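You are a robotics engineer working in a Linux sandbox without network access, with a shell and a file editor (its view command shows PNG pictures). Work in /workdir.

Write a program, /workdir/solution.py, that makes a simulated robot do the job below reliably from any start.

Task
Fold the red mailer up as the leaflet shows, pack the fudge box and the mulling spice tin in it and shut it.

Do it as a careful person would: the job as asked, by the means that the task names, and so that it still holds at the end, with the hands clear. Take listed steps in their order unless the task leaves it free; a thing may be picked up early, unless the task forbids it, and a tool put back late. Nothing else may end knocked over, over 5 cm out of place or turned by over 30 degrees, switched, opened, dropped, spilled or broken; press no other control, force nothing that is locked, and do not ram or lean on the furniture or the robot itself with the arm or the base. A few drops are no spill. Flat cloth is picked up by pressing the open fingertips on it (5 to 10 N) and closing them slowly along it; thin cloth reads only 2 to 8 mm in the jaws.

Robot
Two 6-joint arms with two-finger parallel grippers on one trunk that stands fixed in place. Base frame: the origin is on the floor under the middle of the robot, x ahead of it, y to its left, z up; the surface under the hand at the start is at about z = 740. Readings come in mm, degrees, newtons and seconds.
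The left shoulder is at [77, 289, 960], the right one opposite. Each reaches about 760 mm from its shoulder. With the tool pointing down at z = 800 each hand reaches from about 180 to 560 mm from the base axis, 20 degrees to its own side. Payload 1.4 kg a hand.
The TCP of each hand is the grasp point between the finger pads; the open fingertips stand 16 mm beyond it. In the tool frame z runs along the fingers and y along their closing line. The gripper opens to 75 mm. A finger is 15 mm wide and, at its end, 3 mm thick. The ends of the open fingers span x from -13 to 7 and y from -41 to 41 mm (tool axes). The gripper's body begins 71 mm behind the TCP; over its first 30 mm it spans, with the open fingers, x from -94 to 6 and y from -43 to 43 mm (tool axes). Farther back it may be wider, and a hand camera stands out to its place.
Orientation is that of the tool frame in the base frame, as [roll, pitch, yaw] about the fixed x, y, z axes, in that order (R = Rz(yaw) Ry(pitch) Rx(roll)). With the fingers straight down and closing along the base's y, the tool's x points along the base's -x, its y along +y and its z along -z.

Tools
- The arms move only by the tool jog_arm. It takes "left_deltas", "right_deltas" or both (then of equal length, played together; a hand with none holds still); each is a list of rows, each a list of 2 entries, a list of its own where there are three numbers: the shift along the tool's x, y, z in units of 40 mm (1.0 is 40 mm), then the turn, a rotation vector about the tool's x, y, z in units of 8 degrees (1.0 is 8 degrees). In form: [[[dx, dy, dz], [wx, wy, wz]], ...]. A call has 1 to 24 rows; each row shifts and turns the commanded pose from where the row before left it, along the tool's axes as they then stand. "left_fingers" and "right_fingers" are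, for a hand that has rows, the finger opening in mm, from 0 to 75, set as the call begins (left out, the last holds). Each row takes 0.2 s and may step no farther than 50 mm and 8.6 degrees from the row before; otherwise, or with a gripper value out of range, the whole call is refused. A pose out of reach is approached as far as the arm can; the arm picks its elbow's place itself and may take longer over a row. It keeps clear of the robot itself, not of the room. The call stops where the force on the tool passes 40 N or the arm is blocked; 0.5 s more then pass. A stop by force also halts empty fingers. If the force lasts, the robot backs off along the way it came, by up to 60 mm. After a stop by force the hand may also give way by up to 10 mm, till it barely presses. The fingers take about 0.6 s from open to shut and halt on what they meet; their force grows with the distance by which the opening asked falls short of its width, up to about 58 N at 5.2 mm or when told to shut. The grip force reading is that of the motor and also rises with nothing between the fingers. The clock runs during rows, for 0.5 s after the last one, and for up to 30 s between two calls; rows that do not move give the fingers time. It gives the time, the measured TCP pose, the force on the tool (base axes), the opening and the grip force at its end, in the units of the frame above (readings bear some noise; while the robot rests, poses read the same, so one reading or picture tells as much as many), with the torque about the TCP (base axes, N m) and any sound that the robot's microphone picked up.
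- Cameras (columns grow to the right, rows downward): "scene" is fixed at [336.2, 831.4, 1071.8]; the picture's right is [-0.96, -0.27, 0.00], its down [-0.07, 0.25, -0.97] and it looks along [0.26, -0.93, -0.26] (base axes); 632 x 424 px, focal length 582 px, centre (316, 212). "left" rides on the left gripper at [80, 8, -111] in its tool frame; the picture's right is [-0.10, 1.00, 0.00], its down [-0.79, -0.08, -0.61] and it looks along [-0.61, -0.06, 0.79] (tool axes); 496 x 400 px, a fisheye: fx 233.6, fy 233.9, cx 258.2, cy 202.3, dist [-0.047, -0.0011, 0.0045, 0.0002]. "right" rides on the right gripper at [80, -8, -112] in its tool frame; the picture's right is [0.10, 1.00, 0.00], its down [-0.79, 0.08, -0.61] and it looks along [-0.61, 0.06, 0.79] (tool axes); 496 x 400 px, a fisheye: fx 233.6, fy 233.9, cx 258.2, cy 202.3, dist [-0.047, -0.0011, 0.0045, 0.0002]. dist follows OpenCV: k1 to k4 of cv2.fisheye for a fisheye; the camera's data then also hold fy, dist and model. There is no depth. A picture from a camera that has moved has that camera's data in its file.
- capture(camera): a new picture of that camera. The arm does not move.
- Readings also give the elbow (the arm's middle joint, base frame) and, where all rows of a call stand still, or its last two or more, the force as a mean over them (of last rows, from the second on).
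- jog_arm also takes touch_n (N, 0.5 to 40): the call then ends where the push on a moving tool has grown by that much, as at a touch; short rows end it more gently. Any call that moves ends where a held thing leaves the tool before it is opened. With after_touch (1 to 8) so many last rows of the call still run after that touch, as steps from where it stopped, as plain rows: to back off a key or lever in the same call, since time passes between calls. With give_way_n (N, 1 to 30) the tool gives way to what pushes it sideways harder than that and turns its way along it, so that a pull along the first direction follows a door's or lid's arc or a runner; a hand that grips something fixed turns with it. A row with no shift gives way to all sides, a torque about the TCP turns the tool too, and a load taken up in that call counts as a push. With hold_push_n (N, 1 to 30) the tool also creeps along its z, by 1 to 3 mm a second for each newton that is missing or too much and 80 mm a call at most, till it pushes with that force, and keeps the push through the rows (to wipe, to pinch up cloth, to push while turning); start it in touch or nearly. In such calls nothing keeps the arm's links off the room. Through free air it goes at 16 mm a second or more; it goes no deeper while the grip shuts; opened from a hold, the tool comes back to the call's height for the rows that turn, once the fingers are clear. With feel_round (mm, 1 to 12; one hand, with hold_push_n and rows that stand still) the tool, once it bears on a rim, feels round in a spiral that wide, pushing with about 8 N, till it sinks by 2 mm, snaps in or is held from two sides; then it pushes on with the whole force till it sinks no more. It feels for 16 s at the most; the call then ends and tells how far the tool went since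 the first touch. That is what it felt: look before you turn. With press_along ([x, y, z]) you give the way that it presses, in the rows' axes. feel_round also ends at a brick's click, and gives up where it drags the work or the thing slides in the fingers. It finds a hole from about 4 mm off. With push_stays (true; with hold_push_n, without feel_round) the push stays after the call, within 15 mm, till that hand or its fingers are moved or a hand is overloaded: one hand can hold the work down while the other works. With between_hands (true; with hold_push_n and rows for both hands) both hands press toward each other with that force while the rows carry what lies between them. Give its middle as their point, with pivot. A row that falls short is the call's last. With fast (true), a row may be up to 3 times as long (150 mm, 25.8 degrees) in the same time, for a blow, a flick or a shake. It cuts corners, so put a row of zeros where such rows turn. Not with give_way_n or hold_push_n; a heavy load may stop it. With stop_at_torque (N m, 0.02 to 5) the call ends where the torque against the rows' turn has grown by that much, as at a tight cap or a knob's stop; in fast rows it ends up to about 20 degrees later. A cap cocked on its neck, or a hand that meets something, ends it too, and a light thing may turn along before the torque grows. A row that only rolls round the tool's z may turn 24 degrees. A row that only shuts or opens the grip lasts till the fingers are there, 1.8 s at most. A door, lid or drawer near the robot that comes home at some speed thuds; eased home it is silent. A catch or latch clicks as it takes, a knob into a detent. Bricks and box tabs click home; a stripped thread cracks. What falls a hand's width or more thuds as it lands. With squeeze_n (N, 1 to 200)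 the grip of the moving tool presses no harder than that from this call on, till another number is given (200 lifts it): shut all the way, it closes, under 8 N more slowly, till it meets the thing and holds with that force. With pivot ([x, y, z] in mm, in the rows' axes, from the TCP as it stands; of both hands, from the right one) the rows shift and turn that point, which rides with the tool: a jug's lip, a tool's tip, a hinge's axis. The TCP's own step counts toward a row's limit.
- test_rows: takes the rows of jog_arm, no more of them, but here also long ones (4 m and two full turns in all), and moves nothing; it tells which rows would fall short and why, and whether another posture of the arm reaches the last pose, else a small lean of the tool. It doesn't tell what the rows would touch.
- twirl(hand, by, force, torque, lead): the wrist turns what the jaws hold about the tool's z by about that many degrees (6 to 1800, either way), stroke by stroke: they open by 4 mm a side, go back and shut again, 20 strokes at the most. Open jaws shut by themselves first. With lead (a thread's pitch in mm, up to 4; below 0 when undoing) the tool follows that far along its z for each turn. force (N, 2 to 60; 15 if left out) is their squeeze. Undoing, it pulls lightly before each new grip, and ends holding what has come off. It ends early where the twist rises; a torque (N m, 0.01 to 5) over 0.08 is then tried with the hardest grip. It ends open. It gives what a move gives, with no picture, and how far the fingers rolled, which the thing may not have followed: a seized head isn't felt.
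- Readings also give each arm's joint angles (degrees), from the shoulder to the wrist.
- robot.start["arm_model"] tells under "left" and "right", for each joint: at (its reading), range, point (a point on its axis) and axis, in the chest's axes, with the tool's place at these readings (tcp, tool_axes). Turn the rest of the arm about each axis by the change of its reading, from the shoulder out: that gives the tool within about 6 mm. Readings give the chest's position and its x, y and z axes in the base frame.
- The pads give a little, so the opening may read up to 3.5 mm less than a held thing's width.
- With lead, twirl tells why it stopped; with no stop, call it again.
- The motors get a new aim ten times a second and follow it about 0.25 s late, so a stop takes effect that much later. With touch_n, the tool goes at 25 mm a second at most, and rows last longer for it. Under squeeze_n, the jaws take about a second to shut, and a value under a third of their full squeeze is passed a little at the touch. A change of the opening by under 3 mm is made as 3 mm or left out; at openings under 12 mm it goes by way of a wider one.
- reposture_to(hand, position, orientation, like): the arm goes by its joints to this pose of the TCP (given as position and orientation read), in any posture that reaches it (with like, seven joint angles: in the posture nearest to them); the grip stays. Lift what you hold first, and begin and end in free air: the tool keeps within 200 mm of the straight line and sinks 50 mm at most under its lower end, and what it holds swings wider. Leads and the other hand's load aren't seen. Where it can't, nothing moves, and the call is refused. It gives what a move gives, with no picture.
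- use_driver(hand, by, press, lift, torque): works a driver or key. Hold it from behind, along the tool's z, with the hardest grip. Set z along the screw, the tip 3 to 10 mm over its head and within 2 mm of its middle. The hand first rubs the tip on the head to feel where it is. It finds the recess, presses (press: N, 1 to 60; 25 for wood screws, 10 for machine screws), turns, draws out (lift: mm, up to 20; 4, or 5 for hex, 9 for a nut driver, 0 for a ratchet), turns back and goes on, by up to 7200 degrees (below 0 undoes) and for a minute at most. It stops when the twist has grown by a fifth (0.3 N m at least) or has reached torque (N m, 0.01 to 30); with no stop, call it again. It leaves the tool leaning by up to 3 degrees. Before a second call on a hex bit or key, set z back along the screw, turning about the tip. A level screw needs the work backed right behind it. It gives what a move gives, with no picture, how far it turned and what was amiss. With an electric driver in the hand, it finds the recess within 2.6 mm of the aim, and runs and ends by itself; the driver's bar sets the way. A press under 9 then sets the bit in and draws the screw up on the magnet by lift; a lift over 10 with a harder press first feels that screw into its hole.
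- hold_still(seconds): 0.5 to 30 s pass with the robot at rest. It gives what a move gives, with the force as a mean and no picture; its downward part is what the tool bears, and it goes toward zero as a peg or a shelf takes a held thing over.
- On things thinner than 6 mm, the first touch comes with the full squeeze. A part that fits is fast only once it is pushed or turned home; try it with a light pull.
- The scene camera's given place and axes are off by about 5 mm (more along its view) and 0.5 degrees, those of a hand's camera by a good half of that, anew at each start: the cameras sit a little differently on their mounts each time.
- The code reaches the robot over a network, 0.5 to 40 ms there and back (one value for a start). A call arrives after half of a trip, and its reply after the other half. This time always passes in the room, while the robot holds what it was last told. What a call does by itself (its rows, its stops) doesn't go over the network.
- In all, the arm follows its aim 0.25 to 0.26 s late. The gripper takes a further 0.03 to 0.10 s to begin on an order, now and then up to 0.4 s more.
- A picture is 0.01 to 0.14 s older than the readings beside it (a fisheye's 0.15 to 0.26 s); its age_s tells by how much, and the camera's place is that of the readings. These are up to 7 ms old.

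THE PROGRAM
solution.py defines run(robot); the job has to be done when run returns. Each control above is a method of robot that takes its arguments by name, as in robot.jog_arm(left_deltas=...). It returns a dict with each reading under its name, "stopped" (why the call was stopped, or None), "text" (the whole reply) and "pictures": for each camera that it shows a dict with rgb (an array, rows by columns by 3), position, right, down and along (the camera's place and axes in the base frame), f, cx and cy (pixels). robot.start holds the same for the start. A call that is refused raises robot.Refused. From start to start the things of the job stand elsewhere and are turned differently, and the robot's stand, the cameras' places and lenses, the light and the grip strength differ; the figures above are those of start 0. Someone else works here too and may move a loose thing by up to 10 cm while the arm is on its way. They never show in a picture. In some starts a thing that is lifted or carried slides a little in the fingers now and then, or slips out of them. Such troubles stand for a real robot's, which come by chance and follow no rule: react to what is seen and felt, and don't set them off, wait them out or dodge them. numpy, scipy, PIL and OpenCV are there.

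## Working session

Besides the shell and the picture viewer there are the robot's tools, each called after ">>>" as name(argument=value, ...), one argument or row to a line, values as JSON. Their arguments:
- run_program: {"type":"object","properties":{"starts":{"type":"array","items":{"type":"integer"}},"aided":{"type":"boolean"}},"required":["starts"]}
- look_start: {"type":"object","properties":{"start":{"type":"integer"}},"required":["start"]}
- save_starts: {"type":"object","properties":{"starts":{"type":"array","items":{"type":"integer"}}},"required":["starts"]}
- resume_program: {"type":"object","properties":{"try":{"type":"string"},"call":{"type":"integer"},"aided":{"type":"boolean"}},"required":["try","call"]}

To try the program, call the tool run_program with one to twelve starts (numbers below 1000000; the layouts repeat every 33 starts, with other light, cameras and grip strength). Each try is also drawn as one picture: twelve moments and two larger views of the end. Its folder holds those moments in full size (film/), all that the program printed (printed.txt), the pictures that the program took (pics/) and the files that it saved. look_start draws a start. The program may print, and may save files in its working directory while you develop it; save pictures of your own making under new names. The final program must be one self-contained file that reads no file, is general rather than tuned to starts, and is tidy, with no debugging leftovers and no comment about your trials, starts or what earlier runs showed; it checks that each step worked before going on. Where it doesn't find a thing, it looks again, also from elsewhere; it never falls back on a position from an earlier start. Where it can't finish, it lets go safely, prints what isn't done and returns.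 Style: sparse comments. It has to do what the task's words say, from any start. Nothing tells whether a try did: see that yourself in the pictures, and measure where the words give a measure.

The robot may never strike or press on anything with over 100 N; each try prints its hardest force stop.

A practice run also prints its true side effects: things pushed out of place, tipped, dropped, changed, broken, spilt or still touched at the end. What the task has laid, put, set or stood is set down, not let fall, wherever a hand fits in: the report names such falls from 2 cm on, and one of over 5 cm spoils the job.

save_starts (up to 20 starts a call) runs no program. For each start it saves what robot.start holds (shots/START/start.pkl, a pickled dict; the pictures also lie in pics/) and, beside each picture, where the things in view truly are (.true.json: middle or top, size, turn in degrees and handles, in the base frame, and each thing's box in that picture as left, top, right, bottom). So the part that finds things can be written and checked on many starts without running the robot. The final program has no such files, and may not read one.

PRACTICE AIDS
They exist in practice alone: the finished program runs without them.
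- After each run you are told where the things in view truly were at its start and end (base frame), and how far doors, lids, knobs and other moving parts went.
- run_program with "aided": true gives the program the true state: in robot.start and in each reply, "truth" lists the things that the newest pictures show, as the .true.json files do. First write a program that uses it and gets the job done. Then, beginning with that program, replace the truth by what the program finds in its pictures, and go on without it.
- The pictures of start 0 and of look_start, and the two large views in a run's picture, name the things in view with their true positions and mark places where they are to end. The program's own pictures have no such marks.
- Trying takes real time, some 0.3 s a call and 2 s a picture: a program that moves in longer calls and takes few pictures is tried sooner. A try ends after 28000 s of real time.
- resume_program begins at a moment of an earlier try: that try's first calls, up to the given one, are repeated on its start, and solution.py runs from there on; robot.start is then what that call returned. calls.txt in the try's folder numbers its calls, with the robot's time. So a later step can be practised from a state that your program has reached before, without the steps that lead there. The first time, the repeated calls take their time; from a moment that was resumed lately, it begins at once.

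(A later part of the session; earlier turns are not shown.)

```bash
cd /workdir && ls -la . src dev && wc -l src/*.py dev/*.py
```

```text
.:
total 64
drwxr-xr-x  8 agent agent  4096 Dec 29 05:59 .
drwxr-xr-x 22 root  root   4096 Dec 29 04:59 ..
drwxr-xr-x  2 agent agent  4096 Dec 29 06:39 dev
drwxr-xr-x  2 agent agent  4096 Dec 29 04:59 pics
drwxr-xr-x 24 agent agent  4096 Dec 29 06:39 runs
drwxr-xr-x 35 agent agent  4096 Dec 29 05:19 shots
-rw-r--r--  1 agent agent 25481 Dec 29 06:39 solution.py
drwxr-xr-x  2 agent agent  4096 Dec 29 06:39 src
drwxr-xr-x  3 agent agent  4096 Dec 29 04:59 start0

dev:
total 276840
drwxr-xr-x 2 agent agent      4096 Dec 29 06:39 .
drwxr-xr-x 8 agent agent      4096 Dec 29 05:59 ..
-rw-r--r-- 1 agent agent   3036355 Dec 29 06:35 a.png
-rw-r--r-- 1 agent agent 280339185 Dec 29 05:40 cal.pkl
-rw-r--r-- 1 agent agent      2915 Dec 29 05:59 dv.py
-rw-r--r-- 1 agent agent       525 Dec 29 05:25 e1.py
-rw-r--r-- 1 agent agent      1089 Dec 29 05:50 e2.py
-rw-r--r-- 1 agent agent      1424 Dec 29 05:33 e3.py
-rw-r--r-- 1 agent agent      1191 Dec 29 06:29 e4.py
-rw-r--r-- 1 agent agent      1402 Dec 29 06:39 e5.py
-rw-r--r-- 1 agent agent      1669 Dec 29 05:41 ex.py
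-rw-r--r-- 1 agent agent      3969 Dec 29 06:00 flat.py
-rw-r--r-- 1 agent agent      7159 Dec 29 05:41 lib.py
-rwxr-xr-x 1 agent agent       109 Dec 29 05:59 log.sh
-rwxr-xr-x 1 agent agent        67 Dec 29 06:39 mk.sh
-rw-r--r-- 1 agent agent       480 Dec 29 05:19 mont.py
-rw-r--r-- 1 agent agent       416 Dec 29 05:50 t1.py
-rw-r--r-- 1 agent agent      1736 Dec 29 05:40 t2.py
-rw-r--r-- 1 agent agent      1325 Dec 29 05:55 t3.py
-rw-r--r-- 1 agent agent      1117 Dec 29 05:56 t4.py
-rw-r--r-- 1 agent agent      3137 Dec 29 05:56 t5.py
-rw-r--r-- 1 agent agent       836 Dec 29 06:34 t6.py
-rw-r--r-- 1 agent agent      1238 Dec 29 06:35 t7.py
-rw-r--r-- 1 agent agent       995 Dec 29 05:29 v.py
-rw-r--r-- 1 agent agent      2832 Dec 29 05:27 vis.py

src:
total 28
drwxr-xr-x 2 agent agent  4096 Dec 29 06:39 .
drwxr-xr-x 8 agent agent  4096 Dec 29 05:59 ..
-rw-r--r-- 1 agent agent 14634 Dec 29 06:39 a_core.py
-rw-r--r-- 1 agent agent  2561 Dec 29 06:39 b_shapes.py
  387 src/a_core.py
   58 src/b_shapes.py
   45 dev/dv.py
   11 dev/e1.py
   21 dev/e2.py
   26 dev/e3.py
   16 dev/e4.py
   22 dev/e5.py
   30 dev/ex.py
   64 dev/flat.py
  126 dev/lib.py
   10 dev/mont.py
    9 dev/t1.py
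   27 dev/t2.py
   26 dev/t3.py
   21 dev/t4.py
   40 dev/t5.py
   14 dev/t6.py
   20 dev/t7.py
   18 dev/v.py
   44 dev/vis.py
 1035 total
```

```bash
cd /workdir && cat src/a_core.py
```

```text
import cv2
import numpy as np
from scipy.ndimage import map_coordinates
from scipy.optimize import least_squares
from scipy.spatial import ConvexHull
from scipy.spatial.transform import Rotation

HANDS = ('left', 'right')
SIDE = {'left': 1, 'right': -1}
OTHER = {'left': 'right', 'right': 'left'}
TABLE = 740.0
inv = np.linalg.inv
norm = np.linalg.norm


class Trouble(Exception):
    pass


# ---------------------------------------------------------------- geometry

def unit(v):
    v = np.asarray(v, float)
    return v / norm(v)


def pose(p=(0, 0, 0), R=None):
    M = np.eye(4)
    M[:3, 3] = p
    if R is not None:
        M[:3, :3] = R
    return M


def rot(axis, deg):
    c, s = np.cos(np.radians(deg)), np.sin(np.radians(deg))
    if axis == 'x':
        return np.array([[1, 0, 0], [0, c, -s], [0, s, c]])
    if axis == 'y':
        return np.array([[c, 0, s], [0, 1, 0], [-s, 0, c]])
    return np.array([[c, -s, 0], [s, c, 0], [0, 0, 1]])


def turn(v):
    return cv2.Rodrigues(np.radians(np.asarray(v, float)))[0]


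def turn_of(R):
    return np.degrees(Rotation.from_matrix(R).as_rotvec())


def nudge(v):
    return pose(v[:3], turn(v[3:6]))


def gap(A, B):
    return np.r_[A[:3, :3].T @ (B[:3, 3] - A[:3, 3]), turn_of(A[:3, :3].T @ B[:3, :3])]


def blend(A, B, t):
    return A @ nudge(gap(A, B) * t)


def apply(M, X):
    return np.asarray(X, float) @ M[:3, :3].T + M[:3, 3]


def planar(x, y, yaw):
    return pose([x, y, TABLE], rot('z', yaw))


def yaw_of(M):
    return np.degrees(np.arctan2(M[1, 0], M[0, 0]))


def wrap(a, period=360):
    return (a + period / 2) % period - period / 2


DOWN = np.diag([-1., 1., -1.])
TIP = (0, 0, 16)


def lean(azimuth, tilt, roll=0):
    """Fingers tilted from straight down toward the azimuth."""
    return rot('z', azimuth) @ rot('y', -tilt) @ DOWN @ rot('z', roll)


def put(p, R, point=TIP):
    """Tool pose that has the tool's point at p."""
    return pose(np.asarray(p, float) - R @ np.asarray(point, float), R)


# ---------------------------------------------------------------- kinematics

LOW = np.array([-148, -88, 2, -88, 2, -118.])
HIGH = np.array([173, 118, 175, 88, 178, 118.])
STIFFNESS = np.array([80, 80, 80, 10, 10, 10.])
UPPER, FORE, WRIST, HAND = 264.0, 252.2, 74.0, np.array([44, 0, 166.6])


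def links(h, q):
    """Points and axes of the six joints, and the TCP pose."""
    s = SIDE[h]
    R = rot('z', -s * q[0])
    a, b, c = np.radians([q[1], q[1] + q[2] - 13.76, q[1] + q[2] + q[3]])
    steps = np.array([[0, 0, 0], [20, 0, 0], [UPPER * np.sin(a), 0, UPPER * np.cos(a)],
                      [FORE * np.sin(b), 0, FORE * np.cos(b)], [WRIST * np.sin(c), 0, WRIST * np.cos(c)], [0, 0, 0]])
    points = np.array([60, 300 * s, 960.]) + np.cumsum(steps, 0) @ R.T
    P = R @ rot('y', np.degrees(c))
    H = P @ rot('x', -s * (q[4] - 90)) @ rot('z', -s * q[5])
    axes = np.array([[0, 0, -s], R[:, 1], R[:, 1], R[:, 1], -s * P[:, 0], -s * H[:, 2]])
    return points, axes, pose(points[5] + H @ HAND, H)


def forward(h, q):
    return links(h, q)[2]


def inverse(h, P):
    """Joint angles for a TCP pose, and how far they are from their limits."""
    s = SIDE[h]
    R = P[:3, :3]
    w = P[:3, 3] - R @ HAND - [60, 300 * s, 960.]
    yaw = np.degrees(np.arctan2(w[1], w[0]))
    z = R[:, 2] @ rot('z', yaw)
    pitch = np.degrees(np.arctan2(z[0], z[2])) % 360
    side = np.degrees(np.arcsin(np.clip(-z[1], -1, 1)))
    roll = yaw_of((rot('z', yaw) @ rot('y', pitch) @ rot('x', side)).T @ R)
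    out = np.hypot(w[0], w[1]) - 20 - WRIST * np.sin(np.radians(pitch))
    up = w[2] - WRIST * np.cos(np.radians(pitch))
    far = np.hypot(out, up)
    bend = np.arccos(np.clip((far ** 2 - UPPER ** 2 - FORE ** 2) / (2 * UPPER * FORE), -1, 1))
    q1 = np.degrees(np.arctan2(out, up) - np.arctan2(FORE * np.sin(bend), UPPER + FORE * np.cos(bend)))
    q2 = np.degrees(bend) + 13.76
    q = np.array([-s * yaw, q1, q2, pitch - q1 - q2, 90 - s * side, -s * roll])
    return q, min((q - LOW).min(), (HIGH - q).min(), (UPPER + FORE - far) / 2)


def torques(h, q, force, point=TIP):
    points, axes, P = links(h, q)
    return (np.cross(apply(P, point) - points, force) * axes).sum(1) / 1000


def weight_torques(h, q):
    points, axes, P = links(h, q)
    masses = ((1.2, points[1:3].mean(0), 2), (1.0, points[2:4].mean(0), 3), (1.3, apply(P, [-44, 0, -130]), 6))
    tau = np.zeros(6)
    for m, c, n in masses:
        d = c - points[:n]
        tau[:n] += 0.00981 * m * (d[:, 0] * axes[:n, 1] - d[:, 1] * axes[:n, 0])
    return tau


# ---------------------------------------------------------------- cameras

def camera_pose(pic):
    U, _, V = np.linalg.svd(np.column_stack([pic['right'], pic['down'], pic['along']]))
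    return pose(pic['position'], U @ V)


def distort(t, k):
    return 1 + t * t * (k[0] + t * t * (k[1] + t * t * (k[2] + t * t * k[3])))


def project(pic, C, X):
    Y = (np.asarray(X, float) - C[:3, 3]) @ C[:3, :3]
    if 'dist' in pic:
        r = np.hypot(Y[..., 0], Y[..., 1]) + 1e-9
        t = np.minimum(np.arctan2(r, Y[..., 2]), 1.6)
        k = t * distort(t, pic['dist']) / r
    else:
        k = 1 / np.maximum(Y[..., 2], 1e-3)
    return np.stack([pic['cx'] + pic['f'] * k * Y[..., 0], pic['cy'] + pic.get('fy', pic['f']) * k * Y[..., 1]], -1)


def rays(pic, C, uv):
    uv = np.asarray(uv, float)
    x, y = (uv[..., 0] - pic['cx']) / pic['f'], (uv[..., 1] - pic['cy']) / pic.get('fy', pic['f'])
    d = np.hypot(x, y) + 1e-9
    t = np.arctan(d)
    if 'dist' in pic:
        for _ in range(8):
            t = d / distort(t, pic['dist'])
    return np.stack([np.sin(t) * x / d, np.sin(t) * y / d, np.cos(t)], -1) @ C[:3, :3].T


def on_plane(pic, C, uv, z):
    v = rays(pic, C, uv)
    return C[:3, 3] + v * ((z - C[2, 3]) / v[..., 2])[..., None]


def sample(img, uv):
    return map_coordinates(img, [uv[..., 1], uv[..., 0]], order=1, mode='constant', cval=0)


def fingertip_pixel(pic, guess):
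    x0, y0 = int(guess[0]) - 20, int(guess[1]) - 20
    w = cv2.resize(pic['rgb'][y0:y0 + 50, x0:x0 + 40, 0].astype(np.float32), None, fx=4, fy=4,
                   interpolation=cv2.INTER_CUBIC)
    labels = cv2.connectedComponents((w < np.percentile(w[150:], 15) + 35).astype(np.uint8))[1]
    ys, xs = np.nonzero(labels == np.bincount(labels[-8:].ravel(), minlength=2)[1:].argmax() + 1)
    if not len(ys) or ys.min() < 25 or ys.min() > 150:
        return None
    y, x = ys.min(), xs[ys <= ys.min() + 1].mean()
    column = w[:, int(x)]
    light, dark = np.median(column[y - 24:y - 10]), np.median(column[y + 4:y + 14])
    y += 6
    while y > 0 and column[y] < (light + dark) / 2:
        y -= 1
    return np.array([x0 + (x + .5) / 4 - .5, y0 + (y + 1) / 4 - .5]) if light - dark > 45 else None


# ---------------------------------------------------------------- arms

# Joint offsets, camera on its mount, shoulder mount, give of the joints under load, backlash.
CAL_MEAN = np.r_[np.zeros(12), 3, 0, 0, 0, -.9, 0, .15, .06, .02, .3, .5, .3, .08, 0, 0, .15, .08, .1]
CAL_SPREAD = np.r_[1, 1.2, 1.2, 2.5, 2.5, 2.5, .4, .4, .8, .35, .35, .35, 10, 6, 3, .4, .7, .4,
                   .02, .03, .03, .15, .2, .02, .01, .01, .01, .08, .08, .01]


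class Arm:
    """Relates the motors' readings to where the hand truly is."""

    def __init__(self, h, start):
        self.h = h
        self.cal = CAL_MEAN.copy()
        self.read(start)
        self.aim = self.reading.copy()
        self.goal = self.pose()
        self.mount = inv(self.reading) @ camera_pose(start['pictures'][h])
        self.given_mount = self.mount.copy()
        self.tips = []
        self.drag = np.array([[.27, .85, .55, .5, .5, .45]] * 2)
        self.load = np.zeros(6)
        self.fingers = 75

    def read(self, reply):
        h = self.h
        self.reading = pose(reply[h + '_position'],
                            Rotation.from_euler('xyz', reply[h + '_orientation'], degrees=True).as_matrix())
        self.q = inverse(h, self.reading)[0]
        self.width, self.grip = reply[h + '_width'], reply[h + '_grip_force']
        self.force = np.array(reply.get(h + '_mean force', reply[h + '_wrist_force']), float)

    def pose(self, q=None, cal=None, load=0):
        q = self.q if q is None else q
        c = self.cal if cal is None else cal
        tau = weight_torques(self.h, q) - load
        P = forward(self.h, q + c[:6] + c[18:24] * tau + c[24:30] * np.tanh(tau / .1))
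        shoulder = np.array([60, 300 * SIDE[self.h], 920.])
        return pose(shoulder + c[12:15], turn(c[15:18])) @ pose(-shoulder) @ P

    def now(self):
        return self.pose(load=self.load)

    def camera(self, q=None, cal=None, load=None):
        c = self.cal if cal is None else cal
        return self.pose(q, c, self.load if load is None else load) @ self.mount @ nudge(c[6:12])

    def solve(self, P, load=0):
        Q = P
        for _ in range(3):
            q, margin = inverse(self.h, Q)
            Q = forward(self.h, q) @ inv(self.pose(q, load=load)) @ P
        return inverse(self.h, Q)

    def sight_tips(self, pic):
        """The open fingertips in the picture fix the camera's place on its mount."""
        X = np.array([[5.2, s * (self.width / 2 + 1.8), 16] for s in (-1, 1)])
        seen = [fingertip_pixel(pic, u) for u in project(pic, self.given_mount, X)]
        if self.width < 70 or any(u is None for u in seen):
            return
        fit = least_squares(lambda v: np.r_[(project(pic, pose(v) @ self.given_mount, X) - seen).ravel(), v / 8],
                            np.zeros(3))
        if fit.cost < 2:
            self.tips.append(fit.x)
            self.mount = pose(np.median(self.tips, 0)) @ self.given_mount


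class Hands:
    """Moves both arms along true poses, making up for the joints' friction and softness."""

    def __init__(self, robot):
        self.robot = robot
        self.arm = {h: Arm(h, robot.start) for h in HANDS}
        self.reply = robot.start
        self.sounds = []

    def take(self, reply):
        self.reply = reply
        for arm in self.arm.values():
            arm.read(reply)
        return reply

    def picture(self, name):
        pic = dict(self.robot.capture(camera=name)['pictures'][name])
        pic['name'] = name
        if name in HANDS:
            arm = self.arm[name]
            pic.update(q=arm.q.copy(), load=arm.load.copy(), width=arm.width)
        return pic

    def move(self, left=None, right=None, force=None, fingers=None, step=30, spin=7, wait=1, **options):
        """left, right: a pose or a list of them. force: {hand: (force, tool point)} that the hand is to exert."""
        ways = {h: list(w) if isinstance(w, list) else [w] for h, w in zip(HANDS, (left, right)) if w is not None}
        for h in list(fingers or {}) + list(force or {}):
            ways.setdefault(h, [self.arm[h].goal])
        count = max(map(len, ways.values()))
        ways = {h: [self.arm[h].goal] + w + w[-1:] * (count - len(w)) for h, w in ways.items()}
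        poses = {h: [] for h in ways}
        for i in range(count):
            gaps = [gap(w[i], w[i + 1]) for w in ways.values()]
            n = max(1, int(np.ceil(max(max(norm(g[:3]) / step, norm(g[3:]) / spin) for g in gaps) - 1e-6)))
            for h, w in ways.items():
                poses[h] += [blend(w[i], w[i + 1], (j + 1) / n) for j in range(n)]
        aims, heading = {}, {}
        for h in poses:
            aims[h], heading[h] = self.aims_for(h, poses[h], (force or {}).get(h))
        for h, opening in (fingers or {}).items():
            options[h + '_fingers'] = self.arm[h].fingers = float(np.clip(opening, 0, 75))
        if not self.send(aims, wait, options):
            return False
        for h in poses:
            arm = self.arm[h]
            arm.goal = poses[h][-1]
            if not arm.load.any():
                lag = (inverse(h, arm.aim)[0] - arm.q) * heading[h]
                for j in np.nonzero(heading[h])[0]:
                    k = int(heading[h][j] > 0)
                    arm.drag[k, j] += .6 * (np.clip(lag[j], .1, 1.6) - arm.drag[k, j])
        return True

    def aims_for(self, h, poses, push):
        arm = self.arm[h]
        q_at, aims, heading = arm.q.copy(), [], np.zeros(6)
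        for P in poses:
            q, margin = arm.solve(P)
            load = np.zeros(6)
            if push is not None:
                load = torques(h, q, np.asarray(push[0], float), push[1])
                q, margin = arm.solve(P, load)
            if margin < -3:
                raise Trouble('a pose is out of the %s arm\'s reach' % h)
            moving = np.abs(q - q_at) > .08
            heading = np.sign(q - q_at) * moving
            q_at = np.where(moving, q, q_at)
            q = q + heading * np.where(heading > 0, arm.drag[1], arm.drag[0]) + np.degrees(load / STIFFNESS)
            q = np.clip(q, LOW + .5, HIGH - .5)
            q[2] = max(q[2], 17)
            aims.append(forward(h, q))
        arm.load = load
        return aims, heading

    def send(self, aims, wait, options):
        rows = {h: [] for h in aims}
        last = {h: self.arm[h].aim for h in aims}
        for i in range(len(next(iter(aims.values())))):
            gaps = [gap(last[h], aims[h][i]) for h in aims]
            n = int(np.ceil(max(max(norm(g[:3]) / 48, norm(g[3:]) / 8.4, 1e-6) for g in gaps)))
            for h in aims:
                rows[h] += [blend(last[h], aims[h][i], (j + 1) / n) for j in range(n)]
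                last[h] = aims[h][i]
        rows = {h: r + r[-1:] * wait for h, r in rows.items()}
        for first in range(0, len(next(iter(rows.values()))), 24):
            for h in rows:
                arm, deltas = self.arm[h], []
                for P in rows[h][first:first + 24]:
                    g = gap(arm.aim, P)
                    deltas.append([(g[:3] / 40).tolist(), (g[3:] / 8).tolist()])
                    arm.aim = P
                options[h + '_deltas'] = deltas
            reply = self.take(self.robot.jog_arm(**options))
            if reply['stopped']:
                for h in rows:
                    arm = self.arm[h]
                    arm.aim, arm.load = arm.reading.copy(), np.zeros(6)
                    arm.goal = arm.now()
                return False
        return True

    def settle(self, *hands, within=1.0, point=TIP):
        """Repeats the last goal till the fingertips are there."""
        for _ in range(4):
            off = [h for h in hands if norm(apply(self.arm[h].now(), point) - apply(self.arm[h].goal, point)) > within]
            if not off or not self.move(**{h: self.arm[h].goal for h in off}, wait=0):
                break
```

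```bash
cd /workdir && cat src/b_shapes.py dev/dv.py dev/flat.py dev/e4.py dev/mk.sh dev/log.sh dev/v.py
```

```text
# ---------------------------------------------------------------- the robot's bulk

def hull(points):
    h = ConvexHull(points)
    return np.asarray(points, float)[h.vertices], np.unique(h.equations.round(6), axis=0)


def block(lo, hi):
    return [[x, y, z] for x in (lo[0], hi[0]) for y in (lo[1], hi[1]) for z in (lo[2], hi[2])]


def prism(x, z0, z1, r):
    return [[x + r * np.cos(a), r * np.sin(a), z] for a in np.arange(8) * np.pi / 4 for z in (z0, z1)]


FINGER = np.array([[x, y, z] for x, z, t in ((6, 16, 3), (-6, 16, 3), (-20, 0, 5), (-45, -28, 8), (6, -45, 23), (6, -60, 23),
                                             (-45, -60, 23)) for y in (0, t)], float)
FINGER_HULLS = {s: hull(FINGER * [1, s, 1]) for s in (-1, 1)}
BODY_HULLS = [hull(p) for p in (
    block((-94, -43, -90), (6, 43, -60)), block((-97, -43, -60), (-45, 43, -48)), prism(-44, -90, -195, 31),
    block((-15, -14, -126), (75, 14, -112)), block((72, -22, -135), (104, 22, -103)))]


def hand_hulls(opening):
    parts = []
    for s, (corners, planes) in FINGER_HULLS.items():
        shift = np.array([0, s * opening / 2, 0])
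        parts.append((corners + shift, np.c_[planes[:, :3], planes[:, 3] - planes[:, :3] @ shift]))
    return parts + BODY_HULLS


def arm_balls(h, q, opening):
    """Centres and radii of balls that cover the arm, from the shoulder out."""
    points, axes, P = links(h, q)
    out = -SIDE[h] * axes[4]
    along = lambda a, b, n, r: np.c_[np.linspace(a, b, n), np.full(n, r)]
    w = opening / 2
    hand = np.array([[-44, 0, -166, 33], [-44, 0, -135, 31], [-44, 0, -105, 31], [10, 0, -119, 12], [35, 0, -119, 12],
                     [60, 0, -119, 12], [88, 0, -119, 22]]
                    + [[x, y, -75, 30] for x in (-18, -70) for y in (-22, 22)]
                    + [[x, s * (w + y), z, r] for s in (-1, 1)
                       for x, y, z, r in ((-10, 8, -42, 20), (-40, 5, -45, 18), (-8, 3, -14, 15), (0, 2, 8, 8))], float)
    hand[:, :3] = apply(P, hand[:, :3])
    return np.r_[along(points[1], points[2], 6, 42), along(points[2], points[3], 7, 36),
                 along(points[3] + 45 * out, points[4] + 78 * out, 3, 35), hand]


def ball_gap(a, b):
    return (norm(a[:, None, :3] - b[None, :, :3], axis=2) - a[:, None, 3] - b[None, :, 3]).min()


def stand_gap(balls):
    """Room to the robot's own platform and pole."""
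    b = balls[9:]
    d = np.maximum(np.abs(b[:, :3] - [30, 0, 812]) - [138, 405, 48], 0)
    return min((norm(d, axis=1) - b[:, 3]).min(), (np.hypot(b[:, 0] + 32, b[:, 1]) - b[:, 3] - 35).min())


# ================================================================ DEV
import os, pickle, glob, time, traceback
np.set_printoptions(precision=1, suppress=True, linewidth=220)
_lf = None
def say(*a):
    global _lf
    if _lf is None: _lf = open('log.txt', 'w')
    print(*a, file=_lf, flush=True)
class Spy:
    def __init__(s, robot):
        s.r = robot; s.start = robot.start; s.Refused = robot.Refused; s.n = 0; s.truth = {}; s.pics = []; s.note(robot.start); s.tag=None
    def note(s, r):
        for t in r.get('truth', []) or []: s.truth[t['name'].replace('red mailer ', '')] = dict(t, n=s.n)
    def __getattr__(s, k):
        def f(**kw):
            r = getattr(s.r, k)(**kw); s.n += 1; s.note(r)
            extra = [l[:200] for l in r['text'].split('\n') if l and not l.startswith(('time', 'left_', 'right_', 'chest', 'stops so far')) and 'joints allow' not in l]
            if extra and k != 'capture': say('   !', s.n, extra)
            return r
        return f
SHORT = {'front wall':'F','back wall':'B','left front ear':'lfe','right front ear':'rfe','left back ear':'lbe','right back ear':'rbe','left outer wall':'lo','right outer wall':'ro','left wall top':'lt','right wall top':'rt','left inner wall':'li','right inner wall':'ri','lid':'L','left lid wing':'lw','right lid wing':'rw','tuck flap':'T'}
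def angles_text(spy):
    return ' '.join(f"{SHORT.get(n,n)}={t['now']:.0f}{'' if t['n']==spy.n else '?'}" for n, t in sorted(spy.truth.items()) if abs(t.get('now', 0)) > .6)
def true_box(spy):
    m = spy.truth['red mailer']; return planar(*m['centre'][:2], m['yaw'])
def show(H, tag, B, hs=HANDS, point=TIP):
    spy = H.robot; o = f'[{spy.n}] {tag:8s}'; I = inv(B)
    for h in hs:
        a = H.arm[h]; o += f" {h[0]}:{apply(I @ a.now(), point)} e{apply(I @ a.now(), point) - apply(I @ a.goal, point)} r{I[:3,:3] @ turn_of(a.now()[:3,:3] @ a.goal[:3,:3].T)} F{I[:3, :3] @ a.force} w{a.width:.1f} g{a.grip:.0f}"
    m = spy.truth.get('red mailer')
    say(o, '|', angles_text(spy), '|', *((m['centre'], m['yaw'], m['tilt']) if m else ()))
def snap(H, cam, tag):
    p = H.picture(cam); cv2.imwrite(f'{tag}_{cam}.png', p['rgb'][:, :, ::-1]); return p
def checkpoint(H, name, **extra):
    spy = H.robot; H.robot = None; r = H.reply; H.reply = {k: v for k, v in r.items() if k != 'pictures'}
    pickle.dump(dict(H=H.__dict__ | dict(arm={h: a.__dict__ for h, a in H.arm.items()}), n=spy.n, truth=spy.truth, extra=extra), open(f'cp_{name}.pkl', 'wb')); H.robot = spy
    say('CHECKPOINT', name, os.path.basename(os.getcwd()), spy.n)
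def restore(robot, run, name):
    d = pickle.load(open(f'/workdir/runs/{run}/cp_{name}.pkl', 'rb')); spy = Spy(robot); spy.n = d['n']; spy.truth = d['truth'] | spy.truth
    H = Hands.__new__(Hands); H.__dict__.update(d['H']); H.robot = spy
    for h in HANDS:
        a = Arm.__new__(Arm); a.__dict__.update(H.arm[h]); H.arm[h] = a
    return H, d['extra']


HALF=[(11,-120),(89,-120),(91,-116.5),(116,-116.5),(141,-103.5),(141,-61),(94,-61),(94,-58),(156,-58),(156,-53),(163,-52.5),(223.5,-51),(223.5,51),(163,52.5),(156,53),(156,58),(94,58),(94,61),(141,61),(141,103.5),(116,116.5),(91,116.5),(83,122),(100,127),(120,146),(134,170),(134,203),(83,221),(82,229),(77,229),(77,266),(72,279),(59,284)]
def outline(half,gap=5,skip=4):
    P=np.array(half+[(-x,y) for x,y in half[::-1]],float); pts=[]; nor=[]
    for a,b in zip(P[:-1],P[1:]):
        L=np.linalg.norm(b-a); d=(b-a)/L
        if L<2*skip+1 or (abs(abs(a[1])-57.5)<2 and abs(abs(b[1])-57.5)<2 and max(abs(a[0]),abs(b[0]))<140): continue
        for t in np.linspace(skip,L-skip,max(1,int((L-2*skip)/gap)+1)):
            q=a+d*t
            if abs(abs(q[1])-57.5)<2 and abs(q[0])<145: continue
            pts.append([*q,0]); nor.append([d[1],-d[0],0])
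    return np.array(pts),np.array(nor)
def shades(p):
    if 'red' not in p:
        f=p['rgb'].astype(np.float32); p['red']=(f[...,0]-f[...,1])/(f[...,0]+f[...,1]+12); p['lum']=f[...,1]
    return p['red'],p['lum']
def edges(p,C,pts,nor,reach):
    red,lum=shades(p); X=pts.copy()
    X[:,2]+=np.where(((C[:3,3]-pts)*nor).sum(1)>0,0,2.5)
    u=project(p,C,X); t=project(p,C,X+np.cross([0,0,1],nor))-u; t/=np.linalg.norm(t,axis=1,keepdims=True)+1e-9
    n=np.stack([t[:,1],-t[:,0]],1); n*=np.sign(((project(p,C,X+nor)-u)*n).sum(1))[:,None]
    s=np.arange(-reach-3,reach+3.01,.5); S=u[:,None]+n[:,None]*s[None,:,None]
    Rd=sample(red,S); G=sample(lum,S); k=6
    ok=(Rd[:,:-2*k]>.3)&(Rd[:,2*k:]<.18)&(G[:,2*k:]>1.8*G[:,:-2*k]+10)
    mid=(G[:,:-2*k]+G[:,2*k:])/2; a=G[:,k:-k]; b=G[:,k+1:1-k]
    ok&=(a<=mid)&(b>mid)
    off=s[k:-k][None]+.5*(mid-a)/np.maximum(b-a,1e-3)
    j=np.where(ok,np.abs(off),1e9).argmin(1); i=np.arange(len(j)); good=ok[i,j]
    return X[good],(u+n*off[i,j][:,None])[good],n[good],good
def fitcam(p,C,reaches=(24,16,10,6,3,3)):
    pts,nor=outline(HALF)
    for reach in reaches:
        X,u,n,g=edges(p,C,pts,nor,reach)
        f=lambda v:np.concatenate([((project(p,C@nudge(v),X)-u)*n).sum(1),v[:3]/20,v[3:]/5])
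        o=least_squares(f,np.zeros(6),loss='soft_l1' if reach>6 else 'cauchy',f_scale=max(.5,reach/8)); C=C@nudge(o.x)
    cov=inv(o.jac.T@o.jac)*2+np.diag([.5]*3+[.12]*3)**2
    return C,o.fun[:-6],np.linalg.cholesky(inv(cov)).T
def calibrate(arm,S,B):
    def f(v):
        c=CAL_MEAN+v*CAL_SPREAD
        return np.concatenate([W@gap(B@C,arm.camera(q,c,0)) for q,C,W in S]+[v])
    o=least_squares(f,(arm.cal-CAL_MEAN)/CAL_SPREAD,max_nfev=5); arm.cal=CAL_MEAN+o.x*CAL_SPREAD
    return o.fun[:-30].std()
HOME={h:pose([260,380*SIDE[h],950],DOWN) for h in HANDS}
def dev_calibrate(H,B):
    H.move(**HOME)
    for h in HANDS:
        s=SIDE[h]; arm=H.arm[h]; S=[]
        arm.sight_tips(H.picture(h))
        for p,az,tilt,roll in (((0,0,130),45,10,0),((-60,60,90),30,25,50),((-80,-40,60),90,40,0),((-40,-40,60),90,10,-90),((20,20,60),20,20,-40),((0,60,80),70,35,60),((0,-30,60),100,15,40)):
            P=B@put([p[0]*s,p[1],p[2]],lean(90-s*az,tilt,s*roll))
            if arm.solve(P)[1]<3: say('skip',h,p); continue
            H.move(**{h:P},wait=2); pic=H.picture(h); arm.sight_tips(pic)
            C0=inv(B)@arm.camera(); C,res,W=fitcam(pic,C0)
            if res.std()<.8 and len(res)>60: S.append((arm.q.copy(),C,W))
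            e=apply(C@inv(arm.mount),TIP)-apply(C0@inv(arm.mount),TIP)
            say(h,len(res),res.std().round(2),'pred err',e,'fit',calibrate(arm,S,B).round(2),'track',apply(arm.now(),TIP)-apply(arm.goal,TIP)); arm.goal=arm.now()
        say(arm.cal,np.array(arm.tips).T,arm.drag)
        H.move(**{h:HOME[h]})
def loc(H,h,B,tag='x'):
    """box pose as this hand sees it"""
    arm=H.arm[h]; pic=snap(H,h,tag); C,res,W=fitcam(pic,inv(B)@arm.camera(),(10,6,3,3)); B2=arm.camera()@inv(C)
    say('loc',h,len(res),res.std().round(2),'tip',apply(inv(B2)@arm.now(),TIP),'was',apply(inv(B)@arm.now(),TIP),turn_of((inv(B)@B2)[:3,:3])); return B2
def run(robot):
    H,x=restore(robot,'019_start13','up'); B=x['B']; h='left'; arm=H.arm[h]; spy=H.robot
    R0=lean(0,0,0); sg=np.sign(R0[1,1]); X=-65
    Rr=lean(170,35,0); q=np.array([60,10,3.])
    H.move(right=B@put([60,35,33],Rr)); H.move(right=B@put(q+[0,0,30],Rr),fingers={'right':70})
    H.move(right=B@put(q+[0,0,0],Rr),step=10); H.move(right=B@put(q,Rr),force={'right':([0,0,-20],TIP)}); show(H,'hold',B,['right'])
    R=rot('x',30)@R0; near=(0,-12.5*sg,16)
    A=lambda t,r:B@put([X,-56.5-r*np.cos(np.radians(t)),1.5+r*np.sin(np.radians(t))],R,near)
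    H.move(left=A(40,110),fingers={h:25}); H.move(left=A(5,72)); H.move(left=A(8,55),step=8); show(H,'under',B,[h],near); t0=8
    for end in (60,80,100,120,140,160,172):
        H.move(left=[A(t,46) for t in np.arange(t0,end,8)]+[A(end,46)],force={h:(B[:3,:3]@[0,3*np.sin(np.radians(end)),3*np.cos(np.radians(end))],near)},wait=3); show(H,f'to{end}',B,[h],near)
        t0=max(8,end*.35-10)
        H.move(left=[A(t,46) for t in np.arange(end,t0,-8)]+[A(t0,46)]); show(H,f'back',B,[h],near)
    H.robot.hold_still(seconds=30); show(H,'30s',B,[h])
    H.robot.hold_still(seconds=30); show(H,'30s',B,[h])
    snap(H,'scene','f')
#!/bin/bash
cd /workdir; cat src/*.py dev/dv.py "$@" > solution.py
#!/bin/bash
cd /workdir; d=$(ls -d runs/${1:-}* | tail -1); echo $d; cat $d/log.txt; tail -15 $d/printed.txt
import sys,glob,os
sys.path.insert(0,'/workdir/dev')
from mont import mont
from PIL import Image
# usage: v.py run tag1 tag2 ... [crop=l,t,r,b] [cols=n] [w=px]
a=sys.argv[1:]; o=dict(x.split('=') for x in a if '=' in x); a=[x for x in a if '=' not in x]
runs=sorted(glob.glob('/workdir/runs/*'))
d=runs[-1] if a[0]=='-' else [r for r in runs if os.path.basename(r).startswith(a[0])][-1]
fs=[]
for t in a[1:]: fs+=sorted(glob.glob(f'{d}/{t}_*.png') or glob.glob(f'{d}/{t}.png') or glob.glob(f'{d}/{t}'),key=os.path.getmtime)
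ims=[]
for f in fs:
    im=Image.open(f).convert('RGB')
    if 'crop' in o and im.size[0]>600: im=im.crop(tuple(map(int,o['crop'].split(','))))
    if 'hcrop' in o and im.size[0]==496: im=im.crop(tuple(map(int,o['hcrop'].split(','))))
    ims.append(im.point(lambda v:int(255*(v/255)**.75)))
w=int(o.get('w',520)); cols=min(int(o.get('cols',3)),len(ims))
mont(ims,'/workdir/dev/a.png',cols,(w,int(w*ims[0].size[1]/ims[0].size[0])),[os.path.basename(f)[:-4] for f in fs])
```

View /workdir/start0/pics/000_scene.png

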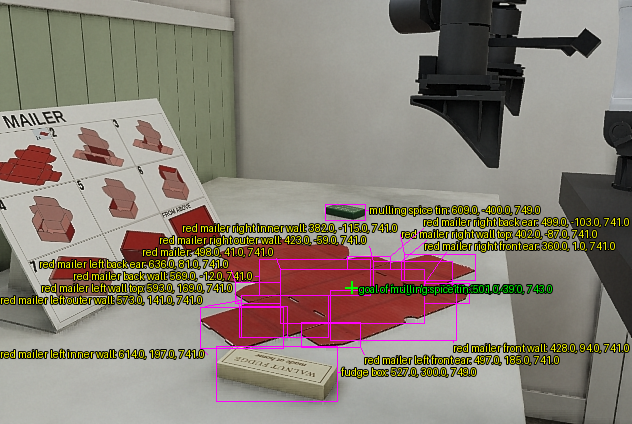

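```bash
cd /workdir && ls shots/2 shots/2/* | head -30; cat shots/2/*scene*.true.json 2>/dev/null | head -150 || true; ls pics | head -20; ls runs/023_start2
```

```text
shots/2/start.pkl

shots/2:
pics
start.pkl

shots/2/pics:
000_left.json
000_left.png
000_left.true.json
000_right.json
000_right.png
000_right.true.json
000_scene.json
000_scene.png
000_scene.true.json
calls.txt
cp_cal.pkl
film
film.png
log.txt
pics
printed.txt
solution.py
tr.pkl
```

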